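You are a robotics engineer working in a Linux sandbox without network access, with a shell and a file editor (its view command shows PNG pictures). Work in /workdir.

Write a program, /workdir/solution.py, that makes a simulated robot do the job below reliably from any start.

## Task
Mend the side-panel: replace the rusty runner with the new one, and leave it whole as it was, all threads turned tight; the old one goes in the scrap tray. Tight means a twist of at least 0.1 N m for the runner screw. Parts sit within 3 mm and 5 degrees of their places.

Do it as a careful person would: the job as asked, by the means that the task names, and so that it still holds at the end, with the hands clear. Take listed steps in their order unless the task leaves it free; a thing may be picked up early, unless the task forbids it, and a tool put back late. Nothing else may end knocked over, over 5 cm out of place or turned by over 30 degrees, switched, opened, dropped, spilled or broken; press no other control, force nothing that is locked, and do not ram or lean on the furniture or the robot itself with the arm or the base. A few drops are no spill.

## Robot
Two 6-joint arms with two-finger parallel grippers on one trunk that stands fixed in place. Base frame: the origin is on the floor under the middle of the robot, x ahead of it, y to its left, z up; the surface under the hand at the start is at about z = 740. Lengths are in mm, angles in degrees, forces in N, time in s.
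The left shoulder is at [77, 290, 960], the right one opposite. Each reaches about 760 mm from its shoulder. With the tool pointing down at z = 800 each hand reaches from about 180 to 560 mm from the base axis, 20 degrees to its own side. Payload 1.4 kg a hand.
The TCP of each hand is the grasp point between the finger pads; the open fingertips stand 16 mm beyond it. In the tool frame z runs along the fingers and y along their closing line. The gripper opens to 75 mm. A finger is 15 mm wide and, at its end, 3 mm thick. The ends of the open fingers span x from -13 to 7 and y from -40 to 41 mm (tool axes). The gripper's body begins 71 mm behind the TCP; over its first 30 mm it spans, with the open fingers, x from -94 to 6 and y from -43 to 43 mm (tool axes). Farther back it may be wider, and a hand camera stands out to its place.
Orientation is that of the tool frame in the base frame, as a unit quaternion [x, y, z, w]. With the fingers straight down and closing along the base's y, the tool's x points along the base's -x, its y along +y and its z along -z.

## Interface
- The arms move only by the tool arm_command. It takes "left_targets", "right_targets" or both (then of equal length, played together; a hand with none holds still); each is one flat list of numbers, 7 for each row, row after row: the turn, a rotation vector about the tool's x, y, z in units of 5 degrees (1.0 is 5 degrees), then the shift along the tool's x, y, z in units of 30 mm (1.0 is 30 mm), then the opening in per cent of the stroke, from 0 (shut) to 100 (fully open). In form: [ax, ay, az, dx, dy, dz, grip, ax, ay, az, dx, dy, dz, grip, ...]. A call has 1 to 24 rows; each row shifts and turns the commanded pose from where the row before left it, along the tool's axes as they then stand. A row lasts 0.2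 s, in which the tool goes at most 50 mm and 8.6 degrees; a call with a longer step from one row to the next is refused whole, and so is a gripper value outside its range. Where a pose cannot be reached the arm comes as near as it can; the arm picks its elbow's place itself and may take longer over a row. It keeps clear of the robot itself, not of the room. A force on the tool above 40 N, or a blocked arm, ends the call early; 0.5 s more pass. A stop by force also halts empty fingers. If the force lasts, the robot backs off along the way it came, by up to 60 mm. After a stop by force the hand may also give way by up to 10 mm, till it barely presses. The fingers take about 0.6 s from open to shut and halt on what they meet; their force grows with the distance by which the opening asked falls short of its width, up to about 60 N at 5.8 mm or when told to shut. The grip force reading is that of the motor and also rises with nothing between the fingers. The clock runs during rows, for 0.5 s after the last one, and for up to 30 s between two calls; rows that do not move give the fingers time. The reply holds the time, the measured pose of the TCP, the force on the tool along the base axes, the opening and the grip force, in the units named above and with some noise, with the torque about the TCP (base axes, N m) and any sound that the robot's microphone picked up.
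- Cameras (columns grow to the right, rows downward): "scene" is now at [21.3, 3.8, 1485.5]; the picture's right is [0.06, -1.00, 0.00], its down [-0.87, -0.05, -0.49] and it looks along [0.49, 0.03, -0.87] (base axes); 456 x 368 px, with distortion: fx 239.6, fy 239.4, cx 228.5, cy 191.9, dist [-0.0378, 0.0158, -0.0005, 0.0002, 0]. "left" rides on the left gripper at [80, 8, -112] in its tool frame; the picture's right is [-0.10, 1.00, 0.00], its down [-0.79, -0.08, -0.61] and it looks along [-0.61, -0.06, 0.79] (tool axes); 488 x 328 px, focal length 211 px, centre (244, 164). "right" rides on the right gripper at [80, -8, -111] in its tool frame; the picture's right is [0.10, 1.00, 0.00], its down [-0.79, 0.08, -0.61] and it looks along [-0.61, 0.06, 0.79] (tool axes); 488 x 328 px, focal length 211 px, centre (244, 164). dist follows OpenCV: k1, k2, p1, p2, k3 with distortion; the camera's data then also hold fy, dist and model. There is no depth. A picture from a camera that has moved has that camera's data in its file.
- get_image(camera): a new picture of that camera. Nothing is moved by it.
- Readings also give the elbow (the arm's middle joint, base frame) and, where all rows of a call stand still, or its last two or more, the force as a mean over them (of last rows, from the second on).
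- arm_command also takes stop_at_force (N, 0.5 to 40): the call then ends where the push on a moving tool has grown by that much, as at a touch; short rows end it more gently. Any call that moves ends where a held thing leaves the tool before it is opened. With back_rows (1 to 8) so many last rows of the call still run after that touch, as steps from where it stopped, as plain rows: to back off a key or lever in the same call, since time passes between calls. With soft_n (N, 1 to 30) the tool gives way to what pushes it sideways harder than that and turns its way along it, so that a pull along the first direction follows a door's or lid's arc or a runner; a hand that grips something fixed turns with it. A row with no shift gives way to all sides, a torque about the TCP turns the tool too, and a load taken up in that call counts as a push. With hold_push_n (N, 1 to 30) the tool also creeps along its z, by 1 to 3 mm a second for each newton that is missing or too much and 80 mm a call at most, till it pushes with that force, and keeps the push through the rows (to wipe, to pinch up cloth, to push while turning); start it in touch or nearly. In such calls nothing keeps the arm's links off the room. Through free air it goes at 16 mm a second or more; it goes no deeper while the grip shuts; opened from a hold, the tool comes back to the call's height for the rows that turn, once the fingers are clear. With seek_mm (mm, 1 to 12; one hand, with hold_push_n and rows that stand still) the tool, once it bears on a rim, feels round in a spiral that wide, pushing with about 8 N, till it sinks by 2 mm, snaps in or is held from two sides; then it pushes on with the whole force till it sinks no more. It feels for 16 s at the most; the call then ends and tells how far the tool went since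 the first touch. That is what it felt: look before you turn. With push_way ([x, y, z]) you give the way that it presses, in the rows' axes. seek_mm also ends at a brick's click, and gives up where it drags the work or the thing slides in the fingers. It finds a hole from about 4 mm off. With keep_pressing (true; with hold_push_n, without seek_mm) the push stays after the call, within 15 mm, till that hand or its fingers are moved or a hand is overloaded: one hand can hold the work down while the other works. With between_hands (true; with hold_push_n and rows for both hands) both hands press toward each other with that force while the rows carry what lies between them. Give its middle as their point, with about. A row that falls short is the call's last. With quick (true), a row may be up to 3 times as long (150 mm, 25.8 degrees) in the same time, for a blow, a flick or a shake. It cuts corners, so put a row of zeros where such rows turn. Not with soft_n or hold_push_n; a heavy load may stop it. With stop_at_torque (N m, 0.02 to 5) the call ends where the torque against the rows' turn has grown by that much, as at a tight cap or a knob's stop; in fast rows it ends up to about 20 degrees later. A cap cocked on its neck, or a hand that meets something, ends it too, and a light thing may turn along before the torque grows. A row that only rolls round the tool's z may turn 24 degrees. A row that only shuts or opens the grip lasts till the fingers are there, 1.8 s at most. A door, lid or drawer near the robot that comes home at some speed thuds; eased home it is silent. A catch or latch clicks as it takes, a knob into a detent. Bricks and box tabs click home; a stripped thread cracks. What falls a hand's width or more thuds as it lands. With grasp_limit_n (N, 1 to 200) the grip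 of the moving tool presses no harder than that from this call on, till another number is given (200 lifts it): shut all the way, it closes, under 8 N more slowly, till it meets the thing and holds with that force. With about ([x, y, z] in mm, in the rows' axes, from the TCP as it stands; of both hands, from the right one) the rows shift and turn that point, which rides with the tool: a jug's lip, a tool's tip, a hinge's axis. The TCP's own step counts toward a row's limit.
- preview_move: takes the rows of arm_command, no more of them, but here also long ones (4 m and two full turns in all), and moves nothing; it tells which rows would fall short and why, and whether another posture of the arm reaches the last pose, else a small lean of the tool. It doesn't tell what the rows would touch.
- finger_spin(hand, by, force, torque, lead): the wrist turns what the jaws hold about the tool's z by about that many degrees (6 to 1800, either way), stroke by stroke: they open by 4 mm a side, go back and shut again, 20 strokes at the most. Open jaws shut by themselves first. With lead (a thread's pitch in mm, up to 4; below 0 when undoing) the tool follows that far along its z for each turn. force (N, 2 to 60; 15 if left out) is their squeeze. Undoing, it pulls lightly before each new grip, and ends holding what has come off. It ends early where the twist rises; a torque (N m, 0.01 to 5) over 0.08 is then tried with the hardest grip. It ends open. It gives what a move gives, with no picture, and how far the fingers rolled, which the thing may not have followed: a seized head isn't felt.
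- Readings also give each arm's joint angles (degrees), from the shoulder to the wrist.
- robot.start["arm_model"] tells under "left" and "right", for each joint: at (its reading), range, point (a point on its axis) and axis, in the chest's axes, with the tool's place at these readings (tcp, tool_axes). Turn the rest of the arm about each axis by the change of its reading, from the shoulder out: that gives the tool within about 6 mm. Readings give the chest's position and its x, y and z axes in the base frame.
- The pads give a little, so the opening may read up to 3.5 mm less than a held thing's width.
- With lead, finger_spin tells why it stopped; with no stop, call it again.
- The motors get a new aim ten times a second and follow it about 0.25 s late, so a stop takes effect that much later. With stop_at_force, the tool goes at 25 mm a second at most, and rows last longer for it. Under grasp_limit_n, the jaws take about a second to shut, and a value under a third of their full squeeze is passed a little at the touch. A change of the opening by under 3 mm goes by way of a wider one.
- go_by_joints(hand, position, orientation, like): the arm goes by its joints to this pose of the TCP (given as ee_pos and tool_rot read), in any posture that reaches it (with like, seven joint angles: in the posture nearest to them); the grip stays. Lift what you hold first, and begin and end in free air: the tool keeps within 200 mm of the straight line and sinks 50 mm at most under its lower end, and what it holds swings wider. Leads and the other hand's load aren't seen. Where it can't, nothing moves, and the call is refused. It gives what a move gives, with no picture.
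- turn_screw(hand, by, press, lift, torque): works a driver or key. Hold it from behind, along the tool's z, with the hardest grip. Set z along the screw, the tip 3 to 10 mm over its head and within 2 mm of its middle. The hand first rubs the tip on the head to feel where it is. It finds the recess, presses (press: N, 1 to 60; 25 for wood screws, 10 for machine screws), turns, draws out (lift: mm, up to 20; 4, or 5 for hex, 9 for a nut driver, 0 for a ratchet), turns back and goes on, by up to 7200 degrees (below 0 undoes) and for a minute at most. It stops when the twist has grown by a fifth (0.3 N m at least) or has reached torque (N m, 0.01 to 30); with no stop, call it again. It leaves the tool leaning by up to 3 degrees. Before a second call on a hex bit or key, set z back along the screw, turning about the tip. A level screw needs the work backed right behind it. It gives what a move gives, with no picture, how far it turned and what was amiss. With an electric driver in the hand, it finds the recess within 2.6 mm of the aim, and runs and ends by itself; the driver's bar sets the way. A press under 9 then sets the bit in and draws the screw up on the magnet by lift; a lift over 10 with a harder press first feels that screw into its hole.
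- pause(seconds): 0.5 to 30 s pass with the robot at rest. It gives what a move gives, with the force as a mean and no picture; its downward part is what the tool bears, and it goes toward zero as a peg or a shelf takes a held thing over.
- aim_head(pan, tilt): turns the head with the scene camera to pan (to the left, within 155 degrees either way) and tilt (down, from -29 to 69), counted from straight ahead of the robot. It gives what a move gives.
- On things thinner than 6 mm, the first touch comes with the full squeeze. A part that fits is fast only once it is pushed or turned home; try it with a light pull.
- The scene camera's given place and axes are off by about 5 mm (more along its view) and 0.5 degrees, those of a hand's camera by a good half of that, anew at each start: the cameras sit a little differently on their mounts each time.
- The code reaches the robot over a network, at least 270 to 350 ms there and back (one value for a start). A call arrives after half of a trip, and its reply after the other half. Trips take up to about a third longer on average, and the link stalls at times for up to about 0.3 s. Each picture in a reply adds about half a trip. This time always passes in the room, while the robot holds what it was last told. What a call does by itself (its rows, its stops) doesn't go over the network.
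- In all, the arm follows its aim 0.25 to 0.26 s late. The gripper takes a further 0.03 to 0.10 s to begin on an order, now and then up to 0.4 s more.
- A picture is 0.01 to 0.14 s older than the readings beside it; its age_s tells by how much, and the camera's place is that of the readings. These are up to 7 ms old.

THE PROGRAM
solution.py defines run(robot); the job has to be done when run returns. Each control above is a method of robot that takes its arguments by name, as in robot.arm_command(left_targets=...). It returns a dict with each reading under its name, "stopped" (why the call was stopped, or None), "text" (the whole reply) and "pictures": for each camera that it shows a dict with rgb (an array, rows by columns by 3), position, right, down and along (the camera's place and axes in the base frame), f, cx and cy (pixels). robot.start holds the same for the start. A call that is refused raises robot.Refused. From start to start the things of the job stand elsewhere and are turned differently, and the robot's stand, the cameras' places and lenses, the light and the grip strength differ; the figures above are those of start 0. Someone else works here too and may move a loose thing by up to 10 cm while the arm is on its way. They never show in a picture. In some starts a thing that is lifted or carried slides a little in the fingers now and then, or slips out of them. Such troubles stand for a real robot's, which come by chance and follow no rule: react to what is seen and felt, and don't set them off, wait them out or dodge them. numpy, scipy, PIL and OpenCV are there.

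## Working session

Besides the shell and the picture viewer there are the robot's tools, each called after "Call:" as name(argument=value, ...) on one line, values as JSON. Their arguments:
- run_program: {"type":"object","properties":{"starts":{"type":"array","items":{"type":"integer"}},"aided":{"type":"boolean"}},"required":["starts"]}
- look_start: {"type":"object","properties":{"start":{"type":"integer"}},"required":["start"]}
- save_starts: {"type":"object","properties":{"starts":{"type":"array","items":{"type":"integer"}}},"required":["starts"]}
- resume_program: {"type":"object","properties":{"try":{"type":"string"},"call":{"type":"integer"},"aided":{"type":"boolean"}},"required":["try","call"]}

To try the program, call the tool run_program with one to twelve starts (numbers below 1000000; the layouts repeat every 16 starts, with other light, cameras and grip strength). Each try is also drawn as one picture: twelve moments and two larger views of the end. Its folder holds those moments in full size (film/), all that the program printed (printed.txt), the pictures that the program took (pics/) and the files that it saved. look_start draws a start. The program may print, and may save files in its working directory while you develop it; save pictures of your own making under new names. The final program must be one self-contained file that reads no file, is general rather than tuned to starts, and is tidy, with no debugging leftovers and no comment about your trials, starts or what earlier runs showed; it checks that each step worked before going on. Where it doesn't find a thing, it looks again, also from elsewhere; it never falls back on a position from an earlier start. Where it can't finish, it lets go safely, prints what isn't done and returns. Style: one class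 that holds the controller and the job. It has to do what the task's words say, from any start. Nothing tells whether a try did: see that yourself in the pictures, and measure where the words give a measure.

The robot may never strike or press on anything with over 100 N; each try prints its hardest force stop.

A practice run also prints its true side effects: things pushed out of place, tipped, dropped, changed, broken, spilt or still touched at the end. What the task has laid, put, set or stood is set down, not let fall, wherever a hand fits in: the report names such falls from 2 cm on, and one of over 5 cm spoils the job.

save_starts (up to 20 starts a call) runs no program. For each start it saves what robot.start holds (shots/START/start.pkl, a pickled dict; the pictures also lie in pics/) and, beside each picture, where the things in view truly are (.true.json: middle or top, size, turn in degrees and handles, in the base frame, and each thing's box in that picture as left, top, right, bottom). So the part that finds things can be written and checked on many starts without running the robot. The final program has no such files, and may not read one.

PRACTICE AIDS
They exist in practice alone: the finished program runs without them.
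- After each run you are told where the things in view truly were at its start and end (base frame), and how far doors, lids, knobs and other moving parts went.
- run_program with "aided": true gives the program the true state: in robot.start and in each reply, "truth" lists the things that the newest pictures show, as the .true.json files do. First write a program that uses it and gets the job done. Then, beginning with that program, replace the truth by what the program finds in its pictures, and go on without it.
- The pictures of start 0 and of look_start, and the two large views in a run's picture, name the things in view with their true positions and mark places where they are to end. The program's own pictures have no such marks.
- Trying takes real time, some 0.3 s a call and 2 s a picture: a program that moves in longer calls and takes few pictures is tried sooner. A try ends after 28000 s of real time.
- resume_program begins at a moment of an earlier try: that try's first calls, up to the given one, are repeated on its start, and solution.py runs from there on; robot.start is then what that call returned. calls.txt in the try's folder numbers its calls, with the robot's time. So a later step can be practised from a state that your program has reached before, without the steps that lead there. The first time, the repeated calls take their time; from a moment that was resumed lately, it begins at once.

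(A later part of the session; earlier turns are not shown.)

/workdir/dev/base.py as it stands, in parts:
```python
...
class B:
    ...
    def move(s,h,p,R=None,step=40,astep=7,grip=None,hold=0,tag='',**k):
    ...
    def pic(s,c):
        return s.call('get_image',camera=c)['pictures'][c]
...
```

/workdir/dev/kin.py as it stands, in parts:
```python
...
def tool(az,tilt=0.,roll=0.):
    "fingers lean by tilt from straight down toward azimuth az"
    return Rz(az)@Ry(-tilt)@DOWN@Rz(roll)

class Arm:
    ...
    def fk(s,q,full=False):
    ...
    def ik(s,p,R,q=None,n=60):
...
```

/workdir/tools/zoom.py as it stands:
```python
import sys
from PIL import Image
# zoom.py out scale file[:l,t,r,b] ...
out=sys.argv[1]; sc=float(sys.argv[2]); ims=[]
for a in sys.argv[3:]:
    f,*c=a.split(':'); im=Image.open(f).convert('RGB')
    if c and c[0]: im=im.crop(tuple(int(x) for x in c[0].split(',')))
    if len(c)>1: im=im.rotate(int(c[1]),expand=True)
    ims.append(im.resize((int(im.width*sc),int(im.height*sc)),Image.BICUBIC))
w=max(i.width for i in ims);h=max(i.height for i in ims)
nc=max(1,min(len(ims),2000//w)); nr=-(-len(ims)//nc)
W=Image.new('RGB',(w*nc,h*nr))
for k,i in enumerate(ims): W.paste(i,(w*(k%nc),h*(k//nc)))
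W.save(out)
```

Call:
run_program(starts=[1], aided=true)

```text
start 1: the program ran to its end; ended at 86 s after 79 calls; force stops 0; side effects: mend drivers power is still touched; picture: runs/003_start1/film.png
truly, at the start (base frame, mm): runner middle [475.0, -277.0, 746.0], turned -4.0 degrees; runner screw middle [415.0, 85.0, 765.0], turned -90.0 degrees; runner screw middle [415.0, -10.0, 765.0], turned -90.0 degrees; runner screw middle [415.0, -105.0, 765.0], turned -90.0 degrees; rusty runner middle [415.0, -20.0, 773.0], turned -90.0 degrees; scrap tray top [429.0, 306.0, 744.0], turned -7.0 degrees; electric cross screwdriver middle [576.0, -147.0, 899.0], turned -84.0 degrees; way bar (green end pushed in: it drives in; red: o middle [581.0, -146.0, 848.0], slid to -5.0 (shut -5.0, open 5.0); oak side-panel middle [440.0, -20.0, 766.0], turned -90.0 degrees; electric cross screwdriver shaft middle [576.0, -147.0, 795.0], turned to -0.0 degrees (shut 0.0, open 360.0); scrap tray middle [429.0, 306.0, 754.0], turned -7.0 degrees; cross screwdriver middle [424.0, -392.0, 755.0], turned 5.0 degrees; tool block middle [575.0, -147.0, 775.0], turned -84.0 degrees
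truly, at the end (base frame, mm): runner middle [475.0, -277.0, 746.0], turned -4.0 degrees; runner screw middle [415.0, 85.0, 765.0], turned -90.0 degrees; runner screw middle [415.0, -10.0, 765.0], turned -90.0 degrees; runner screw middle [415.0, -105.0, 765.0], turned -90.0 degrees; rusty runner middle [415.0, -20.0, 773.0], turned -90.0 degrees; scrap tray top [429.0, 306.0, 744.0], turned -7.0 degrees; electric cross screwdriver middle [407.0, -115.0, 945.0], turned -62.0 degrees; way bar (green end pushed in: it drives in; red: o middle [409.0, -114.0, 894.0], slid to -5.0 (shut -5.0, open 5.0); electric cross screwdriver shaft middle [402.0, -118.0, 841.0], turned to 0.0 degrees (shut 0.0, open 360.0); oak side-panel middle [440.0, -20.0, 766.0], turned -90.0 degrees; tool block middle [560.0, -154.0, 775.0], turned -90.0 degrees; scrap tray middle [429.0, 306.0, 754.0], turned -7.0 degrees; cross screwdriver middle [424.0, -392.0, 755.0], turned 5.0 degrees; leaflet middle [763.0, 305.0, 873.0], turned -105.0 degrees
truly, parts that move: way bar (green end pushed in: it drives in; red: o slides from -5 (shut) to 5 (open) mm: -5 at the start, -5 to -5 on the way, -5 at the end; electric cross screwdriver shaft turns from 0 (shut) to 360 (open) degrees: -0 at the start, -0 to -0 on the way, 0 at the end
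 403.7 -113.   962.1] err [-11.3  -8.  -27.9] [-2.5  4.4  0.3] F [0.1, -0.7, -3.2] T [0.03, -0.01, 0.05] gap 41.8 53.7 None
#64 t=70.4 2 12 right p [ 403.2 -113.3  961.9] err [-11.8  -8.3 -30.1] [-2.8  4.7  0.3] F [0.5, -0.6, -4.1] T [-0.02, 0.03, 0.03] gap 41.8 53.7 None
#65 t=71.4 2 10 right p [ 403.4 -113.1  962.8] err [-11.6  -8.1 -27.2] [-2.7  4.6  0.3] F [0.5, 0.0, -3.9] T [-0.01, -0.02, -0.01] gap 41.8 53.0 None
#66 t=72.5 2 8 right p [ 403.4 -113.2  962.7] err [-11.6  -8.2 -25.3] [-2.7  4.6  0.3] F [0.6, 0.2, -3.3] T [-0.02, 0.0, 0.07] gap 41.8 54.1 None
#67 t=73.5 2 6 right p [ 403.5 -112.9  962.8] err [-11.5  -7.9 -23.2] [-2.7  4.5  0.3] F [-0.5, -0.4, -2.7] T [-0.03, 0.06, 0.01] gap 41.8 53.6 None
#68 t=74.5 2 4 right p [ 404.6 -112.5  963.5] err [-10.4  -7.5 -20.5] [-2.5  4.3  0.3] F [-0.6, -0.2, -3.3] T [-0.01, 0.01, 0.0] gap 41.8 53.4 None
#69 t=75.6 2 2 right p [ 405.  -112.1  963.5] err [-10.   -7.1 -18.5] [-2.3  4.   0.4] F [0.7, -0.5, -2.5] T [0.02, 0.01, 0.02] gap 41.8 53.7 None
#70 t=76.6 2 0 right p [ 404.2 -112.3  961.3] err [-10.8  -7.3 -18.7] [-2.3  4.   0.4] F [-0.2, -0.3, -3.0] T [-0.01, 0.0, 0.03] gap 41.8 53.6 None
#71 t=77.7 2 -2 right p [ 404.8 -112.3  959.6] err [-10.2  -7.3 -18.4] [-2.2  3.8  0.2] F [0.6, 0.2, -2.3] T [-0.02, 0.06, 0.0] gap 41.8 53.0 None
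#72 t=78.7 2 -4 right p [ 404.  -112.3  957.7] err [-11.   -7.3 -18.3] [-2.3  3.9  0.3] F [-0.7, -1.0, -2.4] T [-0.05, 0.06, 0.05] gap 41.8 53.5 None
#73 t=79.7 2 -6 right p [ 404.4 -112.2  955.8] err [-10.6  -7.2 -18.2] [-2.3  3.9  0.3] F [-0.3, 0.3, -2.0] T [-0.06, 0.03, 0.0] gap 41.8 53.1 None
#74 t=80.8 2 -8 right p [ 404.8 -111.5  953.9] err [-10.2  -6.5 -18.1] [-2.3  3.9  0.3] F [1.1, -0.2, -2.0] T [-0.01, 0.02, 0.01] gap 41.8 53.5 None
#75 t=81.8 2 -10 right p [ 404.8 -111.9  951.8] err [-10.2  -6.9 -18.2] [-2.2  3.9  0.3] F [0.2, -0.6, -1.8] T [-0.02, 0.05, 0.05] gap 41.8 53.7 None
#76 t=82.8 2 -12 right p [ 404.5 -111.9  950.9] err [-10.5  -6.9 -17.1] [-2.3  3.9  0.2] F [-0.4, 0.2, -2.2] T [-0.03, 0.04, 0.02] gap 41.8 53.7 None
#77 t=83.9 2 -8 right p [ 404.5 -111.9  951. ] err [-10.5  -6.9 -21. ] [-2.3  3.9  0.3] F [-0.1, -0.2, -2.8] T [-0.03, 0.0, 0.0] gap 41.8 53.8 None
#78 t=84.9 2 -4 right p [ 403.2 -112.9  949.7] err [-11.8  -7.9 -26.3] [-2.5  4.4  0.3] F [-0.9, -0.2, -5.0] T [0.01, -0.01, -0.02] gap 41.8 53.8 None
#79 t=86.0 2 0 right p [ 402.7 -113.   951. ] err [-12.3  -8.  -29. ] [-2.8  4.6  0.2] F [0.5, -0.1, -4.5] T [0.01, 0.0, 0.06] gap 41.8 53.9 None
```

```bash
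cd /workdir; cut -c1-190 runs/003_start1/printed.txt | head -75; P=runs/003_start1/pics; ls $P | grep png; python3 tools/zoom.py view/a.png 1.3 $(ls $P/*.png | tail -n +4)
```

```text
#1 t=1.3  left p [331.8 260.5 931.7] err [1.8 0.5 1.7] [0.1 0.5 0. ] F [2.7, 0.1, 0.7] T [0.03, 0.04, -0.01] gap 75.1 0.0 None
#2 t=4.0  right p [ 400.9 -170.4  949.1] err [ 0.9 -0.4 -0.9] [ 0.6  0.7 -0.2] F [1.0, 1.0, 0.8] T [0.03, 0.06, -0.01] gap 75.1 0.1 None
#3 t=5.4  right p [ 512.3 -151.8  934.3] err [-3.4  1.5 -0.7] [ 0.3  0.2 -0.3] F [-3.2, -0.3, 0.1] T [0.01, -0.02, -0.03] gap 75.1 0.0 None
#5 t=7.7  right p [ 571.2 -147.2  902.2] err [-4.8 -0.2  0.2] [ 0.3  0.5 -0.4] F [-2.5, -2.2, 0.3] T [0.02, 0.02, -0.03] gap 75.1 0.0 None
#7 t=10.6  right p [ 572.2 -146.7  903.2] err [-3.8  0.3  1.2] [0.1 0.3 0. ] F [-2.0, -0.5, 0.6] T [0.03, 0.07, -0.05] gap 42.1 56.0 None
     {'name': 'electric cross screwdriver', 'centre': [577.0, -149.0, 899.0], 'yaw': -84.0, 'tilt': 1, 'foot_top_z': [832.0, 966.0]}
     {'name': 'electric cross screwdriver shaft', 'centre': [576.0, -147.0, 795.0], 'axis': [0.01, -0.01, 1.0], 'pivot': [575.0, -147.0, 746.0], 'now': -0.0}
     {'name': 'tool block', 'centre': [575.0, -147.0, 775.0], 'yaw': -84.0, 'tilt': 0, 'foot_top_z': [740.0, 810.0]}
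#10 t=14.2  right p [ 565.  -149.4  963.9] err [-11.   -2.4 -36.1] [-1.6  5.3 -0. ] F [0.2, -0.3, -4.1] T [0.04, -0.04, -0.03] gap 41.9 53.8 None
     {'name': 'electric cross screwdriver', 'centre': [569.0, -151.0, 957.0], 'yaw': -82.0, 'tilt': 3, 'foot_top_z': [889.0, 1026.0]}
     {'name': 'electric cross screwdriver shaft', 'centre': [563.0, -153.0, 854.0], 'axis': [0.05, 0.02, 1.0], 'pivot': [560.0, -154.0, 805.0], 'now': -0.0}
     {'name': 'tool block', 'centre': [560.0, -154.0, 775.0], 'yaw': -90.0, 'tilt': 0, 'foot_top_z': [740.0, 810.0]}
     {'name': 'electric cross screwdriver', 'centre': [569.0, -151.0, 957.0], 'yaw': -82.0, 'tilt': 3, 'foot_top_z': [889.0, 1026.0]}
     {'name': 'electric cross screwdriver shaft', 'centre': [563.0, -153.0, 854.0], 'axis': [0.05, 0.02, 1.0], 'pivot': [560.0, -154.0, 805.0], 'now': -0.0}
     {'name': 'tool block', 'centre': [560.0, -154.0, 775.0], 'yaw': -90.0, 'tilt': 0, 'foot_top_z': [740.0, 810.0]}
#12 t=16.5  right p [ 405.3 -114.1  953.9] err [ -9.7  -9.1 -26.1] [-2.6  4.9 -0.9] F [1.5, 1.6, -2.8] T [0.01, 0.05, -0.03] gap 41.9 53.5 None
     {'name': 'electric cross screwdriver', 'centre': [409.0, -116.0, 948.0], 'yaw': -64.0, 'tilt': 3, 'foot_top_z': [880.0, 1016.0]}
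     {'name': 'electric cross screwdriver shaft', 'centre': [404.0, -119.0, 844.0], 'axis': [0.05, 0.02, 1.0], 'pivot': [401.0, -120.0, 795.0], 'now': -0.0}
#15 t=20.5  left p [400.6  63.7 851.7] err [0.6 3.7 1.7] [-0.4 -0.7  0.8] F [-2.6, 1.5, -1.2] T [-0.02, -0.03, 0.07] gap 75.1 0.1 None
     {'name': 'electric cross screwdriver', 'centre': [409.0, -116.0, 948.0], 'yaw': -64.0, 'tilt': 3, 'foot_top_z': [879.0, 1016.0]}
     {'name': 'electric cross screwdriver shaft', 'centre': [403.0, -119.0, 844.0], 'axis': [0.05, 0.02, 1.0], 'pivot': [401.0, -120.0, 795.0], 'now': -0.0}
#17 t=22.0 0 2 right p [ 405.1 -113.7  953.6] err [-11.9  -8.7 -26.4] [-2.6  5.  -0.6] F [-0.1, -0.3, -2.7] T [0.0, 0.02, 0.0] gap 41.9 54.5 None
#18 t=23.0 0 4 right p [ 405.5 -114.2  953.5] err [-13.5  -9.2 -26.5] [-2.6  5.  -0.5] F [-0.9, -0.3, -2.3] T [-0.01, 0.03, -0.01] gap 41.9 53.6 None
#19 t=24.1 0 6 right p [ 406.5 -114.2  953.9] err [-14.5  -9.2 -26.1] [-2.5  4.8 -0.6] F [-1.4, -0.4, -3.0] T [0.02, 0.07, -0.02] gap 41.8 53.8 None
#20 t=25.1 0 8 right p [ 407.  -113.2  952.8] err [-16.   -8.2 -27.2] [-2.7  5.  -0.4] F [-0.9, -0.7, -2.7] T [-0.03, 0.02, -0.03] gap 41.8 53.9 None
#21 t=26.1 0 10 right p [ 409.3 -112.8  954.1] err [-15.7  -7.8 -25.9] [-2.5  4.8 -0.3] F [-1.0, -0.5, -3.4] T [0.0, 0.03, -0.04] gap 41.8 53.8 None
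#22 t=27.2 0 12 right p [ 410.6 -113.   953.4] err [-16.4  -8.  -26.6] [-2.6  5.  -0.3] F [-2.0, -0.7, -3.2] T [0.0, 0.04, -0.04] gap 41.8 54.2 None
#23 t=28.2 0 10 right p [ 410.5 -113.   953.6] err [-14.5  -8.  -26.4] [-2.5  4.9 -0.4] F [0.3, -0.8, -3.3] T [0.01, 0.01, -0.01] gap 41.8 54.0 None
#24 t=29.2 0 8 right p [ 410.3 -112.5  953.7] err [-12.7  -7.5 -26.3] [-2.5  4.8 -0.3] F [0.0, 0.2, -2.5] T [0.02, 0.04, -0.01] gap 41.8 53.8 None
#25 t=30.3 0 6 right p [ 409.9 -112.1  953.6] err [-11.1  -7.1 -26.4] [-2.6  4.8 -0.2] F [0.8, 0.2, -3.2] T [0.0, 0.02, -0.01] gap 41.8 53.5 None
#26 t=31.3 0 4 right p [ 409.5 -111.4  954.1] err [ -9.5  -6.4 -25.9] [-2.6  4.8 -0.2] F [1.4, 0.5, -2.4] T [-0.03, 0.0, 0.02] gap 41.8 53.5 None
#27 t=32.4 0 2 right p [ 408.8 -111.5  956.9] err [ -8.2  -6.5 -23.1] [-2.3  4.5 -0.3] F [1.0, 1.2, -2.7] T [0.02, 0.06, -0.01] gap 41.8 53.7 None
#28 t=33.4 0 0 right p [ 407.  -111.   956.9] err [ -8.   -6.  -23.1] [-2.4  4.5 -0. ] F [2.4, -0.6, -2.8] T [0.01, 0.02, 0.0] gap 41.8 53.6 None
#29 t=34.4 0 -2 right p [ 404.9 -111.5  956.9] err [ -8.1  -6.5 -23.1] [-2.4  4.5 -0. ] F [2.6, 0.2, -3.0] T [0.03, 0.01, 0.01] gap 41.8 53.7 None
#30 t=35.4 0 -4 right p [ 402.3 -111.1  956.2] err [ -8.7  -6.1 -23.8] [-2.5  4.4  0.2] F [2.7, 1.3, -3.0] T [-0.02, -0.02, 0.02] gap 41.8 54.1 None
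#31 t=36.5 0 -6 right p [ 400.7 -111.4  956.2] err [ -8.3  -6.4 -23.8] [-2.5  4.4  0.2] F [0.7, 0.4, -2.7] T [0.0, 0.01, 0.03] gap 41.8 53.3 None
#32 t=37.5 0 -8 right p [ 399.3 -111.7  956.8] err [ -7.7  -6.7 -23.2] [-2.5  4.3  0.3] F [1.1, 0.0, -2.8] T [-0.01, 0.01, 0.03] gap 41.8 53.3 None
#33 t=38.5 0 -10 right p [ 397.7 -111.3  958.4] err [ -7.3  -6.3 -21.6] [-2.5  4.   0.4] F [1.0, 0.6, -3.7] T [-0.02, -0.02, 0.01] gap 41.8 53.4 None
#34 t=39.6 0 -12 right p [ 396.2 -111.   959.2] err [ -6.8  -6.  -20.8] [-2.5  3.9  0.4] F [1.1, 1.3, -2.2] T [0.01, -0.02, -0.01] gap 41.8 54.3 None
#35 t=40.6 0 -8 right p [ 396.9 -112.   959.1] err [-10.1  -7.  -20.9] [-2.4  3.9  0.3] F [-0.7, -0.7, -4.1] T [-0.03, -0.01, -0.01] gap 41.8 53.3 None
#36 t=41.6 0 -4 right p [ 397.6 -112.6  958.4] err [-13.4  -7.6 -21.6] [-2.5  4.   0.2] F [-0.8, -0.4, -3.4] T [-0.02, 0.03, -0.04] gap 41.8 53.9 None
#37 t=42.7 0 0 right p [ 399.6 -112.2  955.5] err [-15.4  -7.2 -24.5] [-2.7  4.4  0.1] F [-0.9, 0.5, -2.9] T [0.0, 0.02, 0.0] gap 41.8 53.6 None
#38 t=43.7 1 2 right p [ 399.8 -112.1  954.8] err [-15.2  -9.1 -25.2] [-2.7  4.5  0.1] F [-1.4, 0.3, -3.4] T [-0.03, -0.01, 0.0] gap 41.8 54.0 None
#39 t=44.8 1 4 right p [ 400.2 -110.6  955.2] err [-14.8  -9.6 -24.8] [-2.7  4.5  0.2] F [-1.0, -0.1, -2.7] T [0.02, -0.01, 0.01] gap 41.8 53.5 None
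#40 t=45.8 1 6 right p [ 400.7 -109.3  955.3] err [-14.3 -10.3 -24.7] [-2.7  4.5  0.2] F [-1.5, -1.5, -3.0] T [-0.07, -0.01, 0.03] gap 41.8 53.4 None
#41 t=46.8 1 8 right p [ 400.8 -107.7  955.2] err [-14.2 -10.7 -24.8] [-2.8  4.4  0.4] F [-1.7, -0.5, -4.4] T [-0.02, 0.02, 0.01] gap 41.8 53.7 None
#42 t=47.8 1 10 right p [ 401.  -105.1  955.8] err [-14.  -10.1 -24.2] [-2.7  4.4  0.4] F [-1.4, -1.4, -4.2] T [-0.01, 0.0, 0.02] gap 41.8 53.1 None
#43 t=48.9 1 12 right p [ 400.3 -102.9  954.8] err [-14.7  -9.9 -25.2] [-3.   4.5  0.3] F [-0.8, -1.0, -3.7] T [0.02, 0.03, 0.07] gap 41.8 53.9 None
#44 t=49.9 1 10 right p [ 401.1 -104.4  954.9] err [-13.9  -9.4 -25.1] [-2.9  4.5  0.4] F [-0.9, 0.7, -4.0] T [-0.04, -0.02, -0.03] gap 41.8 53.4 None
#45 t=50.9 1 8 right p [ 401.3 -104.7  955. ] err [-13.7  -7.7 -25. ] [-2.9  4.5  0.2] F [-0.8, -0.8, -4.2] T [-0.05, 0.0, -0.04] gap 41.8 54.0 None
#46 t=51.9 1 6 right p [ 401.8 -105.4  955.1] err [-13.2  -6.4 -24.9] [-2.8  4.5  0.1] F [0.2, -0.8, -3.8] T [-0.01, 0.02, -0.03] gap 41.8 53.5 None
#47 t=53.0 1 4 right p [ 402.8 -107.1  955. ] err [-12.2  -6.1 -25. ] [-2.8  4.5 -0.1] F [-0.9, 0.9, -2.9] T [-0.07, 0.04, -0.01] gap 41.8 53.2 None
#48 t=54.0 1 2 right p [ 403.6 -108.6  955.1] err [-11.4  -5.6 -24.9] [-2.6  4.7 -0.1] F [0.4, 0.6, -3.9] T [-0.03, 0.01, -0.04] gap 41.8 53.2 None
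#49 t=55.0 1 0 right p [ 404.1 -109.7  955. ] err [-10.9  -4.7 -25. ] [-2.5  4.6 -0.2] F [0.3, 2.1, -2.8] T [0.02, 0.01, -0.04] gap 41.8 54.1 None
#50 t=56.0 1 -2 right p [ 405.1 -111.7  956.3] err [ -9.9  -4.7 -23.7] [-2.4  4.5 -0.3] F [2.5, 1.9, -3.1] T [0.01, 0.03, -0.05] gap 41.8 54.0 None
#51 t=57.1 1 -4 right p [ 404.8 -113.5  957.3] err [-10.2  -4.5 -22.7] [-2.3  4.4 -0.4] F [1.3, 2.0, -3.6] T [-0.03, 0.04, 0.01] gap 41.8 53.5 None
#52 t=58.1 1 -6 right p [ 405.6 -114.9  957.3] err [ -9.4  -3.9 -22.7] [-2.3  4.5 -0.4] F [0.6, 1.4, -3.5] T [0.02, 0.0, -0.02] gap 41.8 53.6 None
#53 t=59.1 1 -8 right p [ 406.  -117.1  957.5] err [ -9.   -4.1 -22.5] [-2.2  4.4 -0.5] F [1.3, 0.5, -3.0] T [0.01, -0.02, -0.04] gap 41.8 52.9 None
#54 t=60.2 1 -10 right p [ 406.1 -118.3  957.9] err [ -8.9  -3.3 -22.1] [-2.1  4.3 -0.3] F [1.6, 1.1, -3.4] T [0.03, -0.01, -0.01] gap 41.8 53.8 None
#55 t=61.2 1 -12 right p [ 405.9 -120.6  957.2] err [ -9.1  -3.6 -22.8] [-2.1  4.4 -0.3] F [1.0, 0.8, -3.0] T [-0.01, 0.01, -0.03] gap 41.8 53.8 None
#56 t=62.2 1 -8 right p [ 405.4 -119.   957.3] err [ -9.6  -6.  -22.7] [-2.2  4.4 -0.3] F [-0.6, 0.3, -3.1] T [0.01, 0.02, -0.02] gap 41.8 53.6 None
#57 t=63.2 1 -4 right p [ 404.3 -117.1  957.1] err [-10.7  -8.1 -22.9] [-2.3  4.3 -0. ] F [-0.1, 0.1, -3.2] T [-0.02, 0.07, 0.01] gap 41.8 53.2 None
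#58 t=64.3 1 0 right p [ 402.9 -114.   957.3] err [-12.1  -9.  -22.7] [-2.5  4.3  0.3] F [-0.5, -1.3, -3.4] T [0.01, 0.0, 0.04] gap 41.8 53.5 None
#59 t=65.3 2 2 right p [ 402.9 -113.9  957.5] err [-12.1  -8.9 -24.5] [-2.5  4.3  0.3] F [-0.5, -1.3, -3.4] T [0.01, 0.02, 0.04] gap 41.8 53.9 None
#60 t=66.3 2 4 right p [ 402.8 -113.9  957.7] err [-12.2  -8.9 -26.3] [-2.5  4.4  0.3] F [0.1, -1.4, -4.7] T [0.0, -0.04, 0.02] gap 41.8 54.2 None
#61 t=67.4 2 6 right p [ 403.2 -113.3  959.6] err [-11.8  -8.3 -26.4] [-2.5  4.3  0.3] F [-1.5, -0.7, -4.6] T [-0.02, -0.03, 0.02] gap 41.8 53.4 None
#62 t=68.4 2 8 right p [ 404.2 -112.7  962. ] err [-10.8  -7.7 -26. ] [-2.4  4.1  0.4] F [0.2, -0.7, -2.8] T [0.02, -0.04, 0.02] gap 41.8 53.7 None
#63 t=69.4 2 10 right p [ 403.7 -113.   962.1] err [-11.3  -8.  -27.9] [-2.5  4.4  0.3] F [0.1, -0.7, -3.2] T [0.03, -0.01, 0.05] gap 41.8 53.7 None
#64 t=70.4 2 12 right p [ 403.2 -113.3  961.9] err [-11.8  -8.3 -30.1] [-2.8  4.7  0.3] F [0.5, -0.6, -4.1] T [-0.02, 0.03, 0.03] gap 41.8 53.7 None
#65 t=71.4 2 10 right p [ 403.4 -113.1  962.8] err [-11.6  -8.1 -27.2] [-2.7  4.6  0.3] F [0.5, 0.0, -3.9] T [-0.01, -0.02, -0.01] gap 41.8 53.0 None
#66 t=72.5 2 8 right p [ 403.4 -113.2  962.7] err [-11.6  -8.2 -25.3] [-2.7  4.6  0.3] F [0.6, 0.2, -3.3] T [-0.02, 0.0, 0.07] gap 41.8 54.1 None
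#67 t=73.5 2 6 right p [ 403.5 -112.9  962.8] err [-11.5  -7.9 -23.2] [-2.7  4.5  0.3] F [-0.5, -0.4, -2.7] T [-0.03, 0.06, 0.01] gap 41.8 53.6 None
#68 t=74.5 2 4 right p [ 404.6 -112.5  963.5] err [-10.4  -7.5 -20.5] [-2.5  4.3  0.3] F [-0.6, -0.2, -3.3] T [-0.01, 0.01, 0.0] gap 41.8 53.4 None
#69 t=75.6 2 2 right p [ 405.  -112.1  963.5] err [-10.   -7.1 -18.5] [-2.3  4.   0.4] F [0.7, -0.5, -2.5] T [0.02, 0.01, 0.02] gap 41.8 53.7 None
#70 t=76.6 2 0 right p [ 404.2 -112.3  961.3] err [-10.8  -7.3 -18.7] [-2.3  4.   0.4] F [-0.2, -0.3, -3.0] T [-0.01, 0.0, 0.03] gap 41.8 53.6 None
000_left.png
000_right.png
000_scene.png
005_right.png
007_right.png
010_right.png
011_scene.png
013_scene.png
015_scene.png
016_right.png
018_left.png
```

View /workdir/view/a.png

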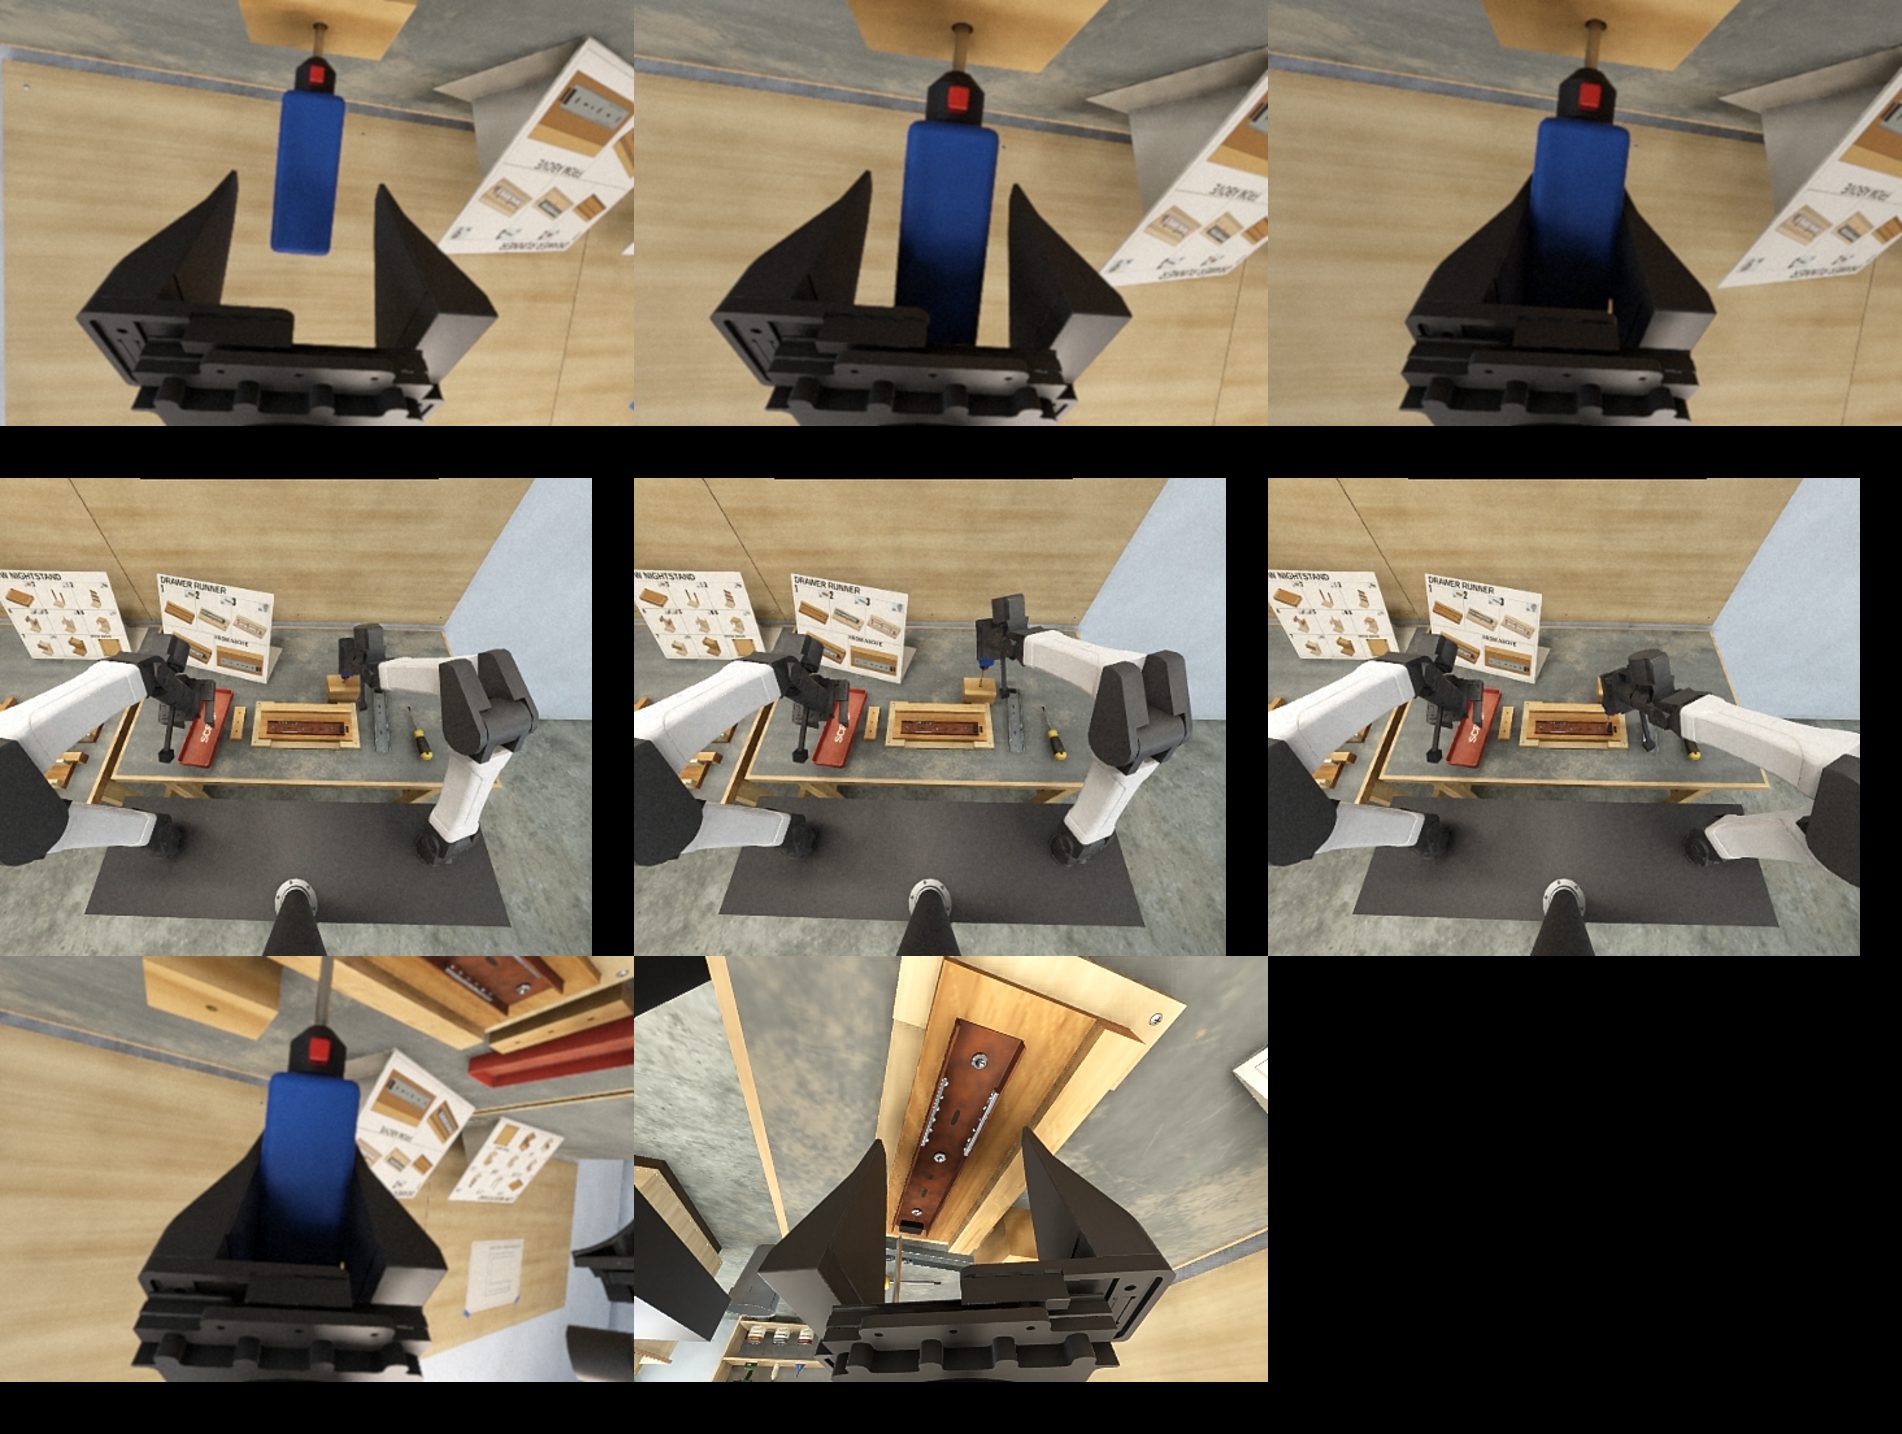

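```bash
cd /workdir; cat > dev/an1.py <<'E'
import sys,pickle,re; sys.path.insert(0,'dev')
from kin import *
np.set_printoptions(precision=2,suppress=True,linewidth=200)
L=pickle.load(open('runs/003_start1/log.pkl','rb'))
st=L[0][1]; a=Arm(st['arm_model']['right'],np.array(st['chest position']))
P=np.array([415,-105,980.]); R=tool(25,60); i=17
for ax in range(3):
    for d in [2,4,6,8,10,12,10,8,6,4,2,0,-2,-4,-6,-8,-10,-12,-8,-4,0]:
        r=L[i][1]; i+=1
        q=np.radians(r['right_joint angles'])[a.k]
        p,Rm=a.fk(q)
        qc,_=a.ik(P+d*np.eye(3)[ax],R,q)
        print(ax,d,np.degrees(q),np.degrees(qc-q),p-r['right_ee_pos'])
E
python3 dev/an1.py
```

```text
0 2 [ 30.1  -6.8 132.2   0.4  94.9   3.1] [ 0.09 -1.26 -1.16 -3.27 -0.41 -0.5 ] [-0.04  0.13 -0.41]
0 4 [ 29.9  -6.8 132.2   0.4  94.7   3. ] [ 0.09 -0.87 -1.49 -3.34 -0.38 -0.5 ] [-0.02 -0.13 -0.33]
0 6 [ 29.9  -6.8 132.2   0.2  94.6   2.9] [-0.11 -0.47 -1.83 -3.21 -0.45 -0.5 ] [-0.58  0.37 -0.15]
0 8 [ 29.8  -6.3 131.9   0.2  94.5   2.8] [-0.21 -0.57 -1.87 -3.27 -0.52 -0.5 ] [ 0.31 -0.38 -0.21]
0 10 [ 29.7  -6.1 131.5   0.2  94.3   2.7] [-0.3  -0.37 -1.81 -3.33 -0.49 -0.49] [-0.28 -0.02 -0.02]
0 12 [ 29.5  -5.7 131.3   0.1  94.1   2.6] [-0.29 -0.38 -1.96 -3.29 -0.46 -0.49] [-0.11  0.   -0.27]
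0 10 [ 29.5  -5.8 131.3   0.1  94.1   2.6] [-0.1  -0.67 -1.61 -3.23 -0.29 -0.39] [-0.    0.01  0.19]
0 8 [ 29.6  -5.8 131.3   0.1  94.2   2.7] [-0.01 -1.07 -1.27 -3.17 -0.22 -0.4 ] [-0.03 -0.07  0.1 ]
0 6 [ 29.7  -5.8 131.3   0.1  94.2   2.7] [ 0.09 -1.47 -0.93 -3.11 -0.05 -0.3 ] [0.04 0.14 0.2 ]
0 4 [ 29.9  -5.9 131.3   0.2  94.3   2.7] [ 0.09 -1.77 -0.59 -3.14  0.02 -0.2 ] [-0.34  0.26  0.07]
0 2 [ 29.8  -6.5 131.4   0.2  94.2   2.7] [ 0.39 -1.56 -0.36 -3.07  0.29 -0.1 ] [ 0.19 -0.2   0.5 ]
0 0 [ 30.1  -6.8 131.7   0.2  94.3   2.7] [ 0.29 -1.66 -0.32 -3.    0.37  0.01] [-0.05  0.18  0.35]
0 -2 [ 30.2  -7.3 132.2   0.2  94.3   2.8] [ 0.4  -1.56 -0.49 -2.92  0.55  0.01] [-0.29  0.2   0.07]
0 -4 [ 30.5  -7.7 132.6   0.2  94.5   2.8] [ 0.31 -1.56 -0.57 -2.84  0.53  0.12] [0.01 0.16 0.55]
0 -6 [ 30.7  -8.  133.    0.2  94.7   2.8] [ 0.32 -1.66 -0.64 -2.76  0.51  0.22] [-0.36  0.21 -0.33]
0 -8 [ 30.8  -8.4 133.2   0.3  94.8   2.8] [ 0.43 -1.66 -0.52 -2.77  0.59  0.33] [-0.19  0.23 -0.06]
0 -10 [ 31.   -9.  133.5   0.3  94.9   2.8] [ 0.45 -1.46 -0.5  -2.68  0.68  0.44] [-0.28  0.05  0.07]
0 -12 [ 31.2  -9.4 133.7   0.3  95.1   2.9] [ 0.46 -1.46 -0.38 -2.58  0.67  0.45] [0.02 0.02 0.42]
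0 -8 [ 31.   -9.3 133.7   0.3  95.    2.8] [ 0.23 -0.76 -1.02 -2.77  0.39  0.33] [-0.12  0.03 -0.13]
0 -4 [ 30.9  -9.1 133.7   0.3  95.    2.8] [-0.09 -0.16 -1.67 -2.94  0.03  0.11] [-0.5   0.04 -0.7 ]
0 0 [ 30.7  -8.2 133.2   0.3  94.9   2.8] [-0.31 -0.26 -1.82 -3.1  -0.23 -0.09] [-0.04 -0.13 -0.03]
1 2 [ 30.8  -8.1 133.2   0.2  95.    2.8] [-0.06 -0.13 -2.03 -3.02 -0.03  0.08] [-0.18  0.26  0.34]
1 4 [ 30.9  -7.8 132.9   0.2  95.    2.8] [ 0.18 -0.19 -1.93 -3.04  0.27  0.26] [0.27 0.05 0.13]
1 6 [ 31.1  -7.6 132.7   0.3  95.1   2.9] [ 0.33 -0.15 -1.94 -3.15  0.46  0.33] [-0.28  0.07 -0.13]
1 8 [ 31.4  -7.4 132.5   0.3  95.3   3. ] [ 0.37 -0.11 -1.95 -3.17  0.56  0.4 ] [-0.36  0.28  0.11]
1 10 [ 31.8  -7.1 132.2   0.2  95.5   3.1] [ 0.3  -0.16 -1.86 -3.08  0.65  0.47] [-0.25  0.49  0.01]
1 12 [ 32.2  -6.8 132.    0.3  95.9   3.3] [ 0.24 -0.22 -1.88 -3.19  0.54  0.44] [0.07 0.11 0.23]
1 10 [ 31.9  -6.8 132.1   0.2  95.8   3.3] [ 0.2  -0.46 -1.76 -3.08  0.35  0.27] [ 0.02 -0.01 -0.29]
1 8 [ 31.9  -6.8 132.1   0.2  95.8   3.3] [-0.13 -0.71 -1.55 -3.07  0.06  0.1 ] [-0.18  0.29 -0.39]
1 6 [ 31.7  -6.8 132.1   0.2  95.8   3.2] [-0.27 -0.95 -1.34 -3.05 -0.24  0.03] [ 0.04 -0.27 -0.49]
1 4 [ 31.3  -6.8 132.1   0.2  95.6   3.2] [-0.22 -1.19 -1.13 -3.04 -0.33 -0.14] [ 0.12 -0.45 -0.42]
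1 2 [ 31.   -6.9 132.1   0.2  95.3   3.2] [-0.26 -1.33 -0.93 -3.02 -0.33 -0.32] [-0.07  0.03  0.09]
1 0 [ 30.7  -6.9 132.1   0.2  95.1   3.2] [-0.31 -1.56 -0.72 -3.   -0.43 -0.49] [ 0.16 -0.15  0.16]
1 -2 [ 30.3  -7.1 132.1   0.2  94.7   3. ] [-0.26 -1.6  -0.52 -2.98 -0.33 -0.47] [0.03 0.34 0.12]
1 -4 [ 30.   -7.5 132.3   0.2  94.5   2.9] [-0.31 -1.43 -0.53 -2.96 -0.44 -0.55] [0.3  0.32 0.28]
1 -6 [ 29.6  -7.6 132.4   0.2  94.2   2.7] [-0.27 -1.56 -0.44 -2.93 -0.45 -0.52] [ 0.08 -0.28  0.19]
1 -8 [ 29.2  -7.7 132.5   0.2  93.8   2.5] [-0.22 -1.68 -0.35 -2.91 -0.36 -0.5 ] [ 0.11  0.18 -0.11]
1 -10 [ 29.   -7.9 132.6   0.2  93.7   2.4] [-0.38 -1.71 -0.26 -2.88 -0.57 -0.58] [0.15 0.14 0.07]
1 -12 [ 28.6  -8.1 132.9   0.2  93.2   2.2] [-0.35 -1.73 -0.37 -2.85 -0.38 -0.57] [-0.17  0.52 -0.11]
1 -8 [ 28.8  -8.1 132.9   0.2  93.4   2.2] [ 0.18 -1.28 -0.75 -2.91  0.04 -0.2 ] [-0.04 -0.39 -0.2 ]
1 -4 [ 29.3  -8.1 132.9   0.2  93.6   2.3] [ 0.39 -0.83 -1.13 -2.96  0.46  0.05] [-0.3   0.27  0.02]
1 0 [ 30.   -8.  132.8   0.2  94.1   2.4] [ 0.39 -0.46 -1.42 -3.    0.57  0.31] [-0.14  0.37 -0.07]
2 2 [ 30.   -8.1 132.8   0.3  94.1   2.3] [ 0.39 -0.52 -1.77 -2.59  0.57  0.41] [-0.36  0.05  0.08]
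2 4 [ 30.   -8.1 132.7   0.4  94.1   2.3] [ 0.39 -0.67 -2.02 -2.19  0.57  0.41] [-0.13  0.13  0.29]
2 6 [ 30.   -8.1 132.3   0.8  94.1   2.3] [ 0.39 -0.82 -1.98 -2.09  0.57  0.41] [ 0.01 -0.16  0.04]
2 8 [ 30.   -8.1 131.8   1.2  94.1   2.3] [ 0.39 -0.97 -1.83 -1.99  0.57  0.41] [-0.07 -0.23  0.  ]
2 10 [ 30.   -8.1 131.6   1.7  94.1   2.3] [ 0.39 -1.11 -1.99 -1.99  0.57  0.41] [-0.1  -0.24 -0.17]
2 12 [ 30.   -8.1 131.4   2.2  94.1   2.3] [ 0.39 -1.24 -2.15 -1.99  0.57  0.41] [-0.14 -0.25 -0.03]
2 10 [ 30.   -8.1 131.3   2.2  94.1   2.3] [ 0.39 -1.11 -1.69 -2.49  0.57  0.41] [ 0.06 -0.22 -0.22]
2 8 [ 30.   -8.1 131.3   2.2  94.1   2.3] [ 0.39 -0.97 -1.33 -2.99  0.57  0.41] [ 0.06 -0.12 -0.12]
2 6 [ 30.1  -8.1 131.3   2.1  94.1   2.3] [ 0.29 -0.82 -0.98 -3.39  0.57  0.41] [-0.11  0.33  0.08]
2 4 [ 30.1  -8.1 131.3   1.7  94.1   2.3] [ 0.29 -0.67 -0.62 -3.49  0.57  0.41] [-0.16  0.54  0.58]
2 2 [ 30.1  -8.  131.5   1.2  94.1   2.4] [ 0.29 -0.62 -0.47 -3.49  0.57  0.31] [-0.06  0.52 -0.  ]
2 0 [ 30.1  -8.1 132.    0.8  94.1   2.4] [ 0.29 -0.36 -0.62 -3.6   0.57  0.31] [-0.17  0.19  0.47]
2 -2 [ 30.   -7.9 132.4   0.   94.1   2.3] [ 0.39 -0.4  -0.68 -3.31  0.57  0.41] [ 0.1  -0.18  0.43]
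2 -4 [ 30.1  -7.8 132.8  -0.4  94.2   2.4] [ 0.29 -0.33 -0.74 -3.42  0.47  0.31] [ 0.13 -0.09  0.05]
2 -6 [ 30.1  -7.6 133.1  -0.9  94.1   2.3] [ 0.29 -0.36 -0.7  -3.43  0.57  0.41] [-0.28  0.05  0.01]
2 -8 [ 30.1  -7.3 133.3  -1.5  94.2   2.4] [ 0.29 -0.48 -0.56 -3.34  0.47  0.31] [ 0.15 -0.41  0.36]
2 -10 [ 30.1  -7.  133.6  -2.   94.2   2.4] [ 0.29 -0.6  -0.53 -3.36  0.47  0.31] [ 0.21  0.02 -0.11]
2 -12 [ 30.2  -7.  133.9  -2.2  94.3   2.4] [ 0.19 -0.41 -0.5  -3.68  0.37  0.31] [-0.4  -0.05 -0.71]
2 -8 [ 30.2  -7.  133.8  -2.2  94.2   2.4] [ 0.19 -0.78 -1.06 -2.64  0.47  0.31] [-0.12  0.45 -0.12]
2 -4 [ 30.1  -7.1 133.8  -1.6  94.2   2.4] [ 0.29 -1.03 -1.74 -2.22  0.47  0.31] [-0.05 -0.05  0.03]
2 0 [ 30.2  -7.1 133.2  -0.6  94.2   2.4] [ 0.19 -1.36 -1.82 -2.2   0.47  0.31] [-0.05  0.54 -0.02]
```

```bash
cd /workdir; cat > dev/e3.py <<'E'
def job(b):
    b.move('left',[330,260,930],tool(0,20))
    for p,az,t in [([440,-60,900],20,0),([440,-20,880],10,10),([470,-60,860],0,0),([415,-105,830],20,0),([415,-105,830],80,0),([415,-105,830],-30,0),([415,-10,830],40,5),([430,40,850],50,20),([415,-105,810],20,0)]:
        b.move('right',p,tool(az,t)); b.pic('right')
    b.move('right',[415,-105,900],tool(20,0))
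    b.move('right',[380,-60,900],tool(0,0))
    b.move('left',[380,130,910],tool(-90,35)); b.pic('left')
    b.move('right',[380,-60,900],tool(0,0),grip=15,hold=3); b.pic('left'); b.pic('right')
    b.move('right',[380,-60,900],tool(90,0)); b.pic('left')
    b.move('right',[330,-330,930],tool(0,20),grip=100)
    for p,az,t in [([440,60,900],-20,0),([460,0,880],-10,15),([470,100,860],0,0),([415,85,830],-20,0),([415,85,830],-80,0),([450,150,840],0,0),([440,200,830],30,0),([440,200,830],-60,0),([415,-10,830],-40,5)]:
        b.move('left',p,tool(az,t)); b.pic('left')
    b.move('left',[330,260,930],tool(0,20))
    b.move('right',[415,-105,900],tool(20,0))
    b.move('right',[415,-105,805],tool(20,0),grip=30,hold=3); b.pic('right')
E
cat dev/kin.py dev/base.py dev/e3.py > solution.py
```

```text
(no output)
```

Call:
run_program(starts=[0], aided=true)

```text
start 0: the program ran to its end; ended at 77 s after 51 calls; force stops 0; side effects: none; picture: runs/004_start0/film.png
truly, at the start (base frame, mm): runner middle [450.0, -258.0, 746.0], turned 176.0 degrees; runner screw middle [415.0, 85.0, 765.0], turned -90.0 degrees; runner screw middle [415.0, -10.0, 765.0], turned -90.0 degrees; runner screw middle [415.0, -105.0, 765.0], turned -90.0 degrees; rusty runner middle [415.0, -20.0, 773.0], turned -90.0 degrees; scrap tray top [433.0, 336.0, 744.0], turned 6.0 degrees; oak side-panel middle [440.0, -20.0, 766.0], turned -90.0 degrees; scrap tray middle [433.0, 336.0, 754.0], turned 6.0 degrees; electric cross screwdriver middle [591.0, -21.0, 899.0], turned -111.0 degrees; cross screwdriver middle [394.0, -402.0, 755.0], turned -34.0 degrees; tool block middle [590.0, -21.0, 775.0], turned -111.0 degrees
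truly, at the end (base frame, mm): runner middle [450.0, -258.0, 746.0], turned 176.0 degrees; runner screw middle [415.0, 85.0, 765.0], turned -90.0 degrees; runner screw middle [415.0, -10.0, 765.0], turned -90.0 degrees; runner screw middle [415.0, -105.0, 765.0], turned -90.0 degrees; rusty runner middle [415.0, -20.0, 773.0], turned -90.0 degrees; scrap tray top [433.0, 336.0, 744.0], turned 6.0 degrees; oak side-panel middle [440.0, -20.0, 766.0], turned -90.0 degrees; tool block middle [590.0, -21.0, 775.0], turned -111.0 degrees; electric cross screwdriver middle [591.0, -21.0, 899.0], turned -111.0 degrees; scrap tray middle [433.0, 336.0, 754.0], turned 6.0 degrees; cross screwdriver middle [394.0, -402.0, 755.0], turned -34.0 degrees; leaflet middle [722.0, 334.0, 873.0], turned -84.0 degrees
truly, parts that move: way bar (green end pushed in: it drives in; red: o slides from -5 (shut) to 5 (open) mm: -5 at the start, -5 to -5 on the way, -5 at the end; electric cross screwdriver shaft turns from 0 (shut) to 360 (open) degrees: -0 at the start, -0 to -0 on the way, -0 at the end
T [0.01, 0.02, 0.0] gap 75.0 0.0 None
#20 t=27.6  right p [ 411.3 -104.8  891.8] err [-3.7  0.2 -8.2] [-0.1  0.8  0.5] F [-0.1, -0.9, -1.1] T [0.02, -0.02, 0.03] gap 75.0 0.1 None
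#21 t=29.1  right p [380.5 -60.8 895.4] err [ 0.5 -0.8 -4.6] [0.  0.8 0.3] F [1.3, 0.8, 0.1] T [0.04, 0.02, 0.01] gap 75.0 0.0 None
#22 t=32.5  left p [379.6 133.3 910.1] err [-0.4  3.3  0.1] [ 0.4 -0.7  0.7] F [-1.4, 0.5, -1.1] T [0.0, -0.01, 0.06] gap 75.0 0.0 None
#24 t=35.1  right p [379.4 -60.7 895.5] err [-0.6 -0.7 -4.5] [-0.2  0.7  0. ] F [0.5, -0.2, -0.6] T [0.02, -0.04, 0.0] gap 11.3 0.0 None
#27 t=39.7  right p [380.6 -61.5 895.8] err [ 0.6 -1.5 -4.2] [-0.5  0.6 -0.6] F [1.8, 1.5, -0.3] T [-0.01, -0.01, -0.01] gap 11.3 0.1 None
#29 t=43.9  right p [ 331.1 -330.6  929.8] err [ 1.1 -0.6 -0.2] [-0.6  0.4  0.1] F [1.4, 0.2, 0.6] T [-0.01, 0.02, 0.0] gap 75.0 0.0 None
#30 t=47.1  left p [449.5  55.3 901. ] err [ 9.5 -4.7  1. ] [-1.7 -2.6 -0.1] F [-3.0, 3.0, -1.6] T [-0.08, -0.06, -0.02] gap 75.0 0.1 None
#32 t=49.1  left p [461.    1.1 878.1] err [ 1.   1.1 -1.9] [-0.1  0.5 -0.1] F [-0.5, 0.2, -0.1] T [0.0, -0.01, -0.03] gap 75.0 0.0 None
#34 t=51.1  left p [470.5  99.7 863.6] err [ 0.5 -0.3  3.6] [ 0.1 -0.9  0.1] F [-1.6, 0.1, -0.7] T [0.02, -0.06, 0.0] gap 75.0 0.1 None
#36 t=53.1  left p [416.   87.4 826.4] err [ 1.   2.4 -3.6] [0.7 0.1 0.8] F [3.5, -0.9, 0.2] T [-0.01, 0.05, 0.05] gap 75.0 0.0 None
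#38 t=56.4  left p [414.5  87.7 824.5] err [-0.5  2.7 -5.5] [0.6 0.4 0.9] F [3.1, -1.7, 0.2] T [-0.01, 0.0, 0.0] gap 75.0 0.0 None
#40 t=60.2  left p [450.  148.5 841.4] err [ 0.  -1.5  1.4] [ 0.  -0.6 -0.8] F [-2.0, 0.0, 0.2] T [-0.01, -0.06, -0.04] gap 75.0 0.2 None
#42 t=62.6  left p [438.3 199.5 824.9] err [-1.7 -0.5 -5.1] [ 0.3  1.  -0.6] F [2.5, -0.3, -1.0] T [0.03, -0.02, -0.02] gap 75.0 0.0 None
#44 t=66.6  left p [439.3 202.3 825.5] err [-0.7  2.3 -4.5] [0.5 0.9 0.8] F [3.0, -0.8, -0.1] T [-0.01, 0.03, 0.06] gap 75.0 0.1 None
#46 t=69.2  left p [417.  -10.  833.2] err [2.  0.  3.2] [-0.4 -0.6 -0.4] F [-2.9, 3.3, 0.0] T [0.01, -0.02, -0.03] gap 75.0 0.1 None
#48 t=72.2  left p [332.4 258.7 930.3] err [ 2.4 -1.3  0.3] [ 0.3 -0.3  0.1] F [1.6, -0.2, 0.6] T [-0.02, -0.02, 0.03] gap 75.0 0.1 None
#49 t=74.5  right p [ 415.  -107.7  904.6] err [ 0.  -2.7  4.6] [-0.1 -0.7  0. ] F [-2.0, -1.5, -0.4] T [-0.04, -0.02, 0.05] gap 75.0 0.0 None
#50 t=76.5  right p [ 418.  -105.1  811.1] err [ 3.  -0.1  6.1] [ 0.2 -0.9  0. ] F [0.0, 0.1, 0.5] T [-0.03, 0.02, 0.0] gap 22.6 0.0 None
```

```bash
cd /workdir; P=runs/004_start0/pics; ls $P/*.png | xargs -n1 basename | tr '\n' ' '; python3 tools/zoom.py view/a.png 1 $(ls $P/*.png | tail -n +4)
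```

```text
000_left.png 000_right.png 000_scene.png 003_right.png 006_right.png 008_right.png 010_right.png 013_right.png 015_right.png 018_right.png 020_right.png 022_right.png 028_left.png 030_left.png 031_right.png 034_left.png 038_left.png 040_left.png 042_left.png 045_left.png 047_left.png 050_left.png 052_left.png 055_left.png 057_left.png 062_right.png 
```

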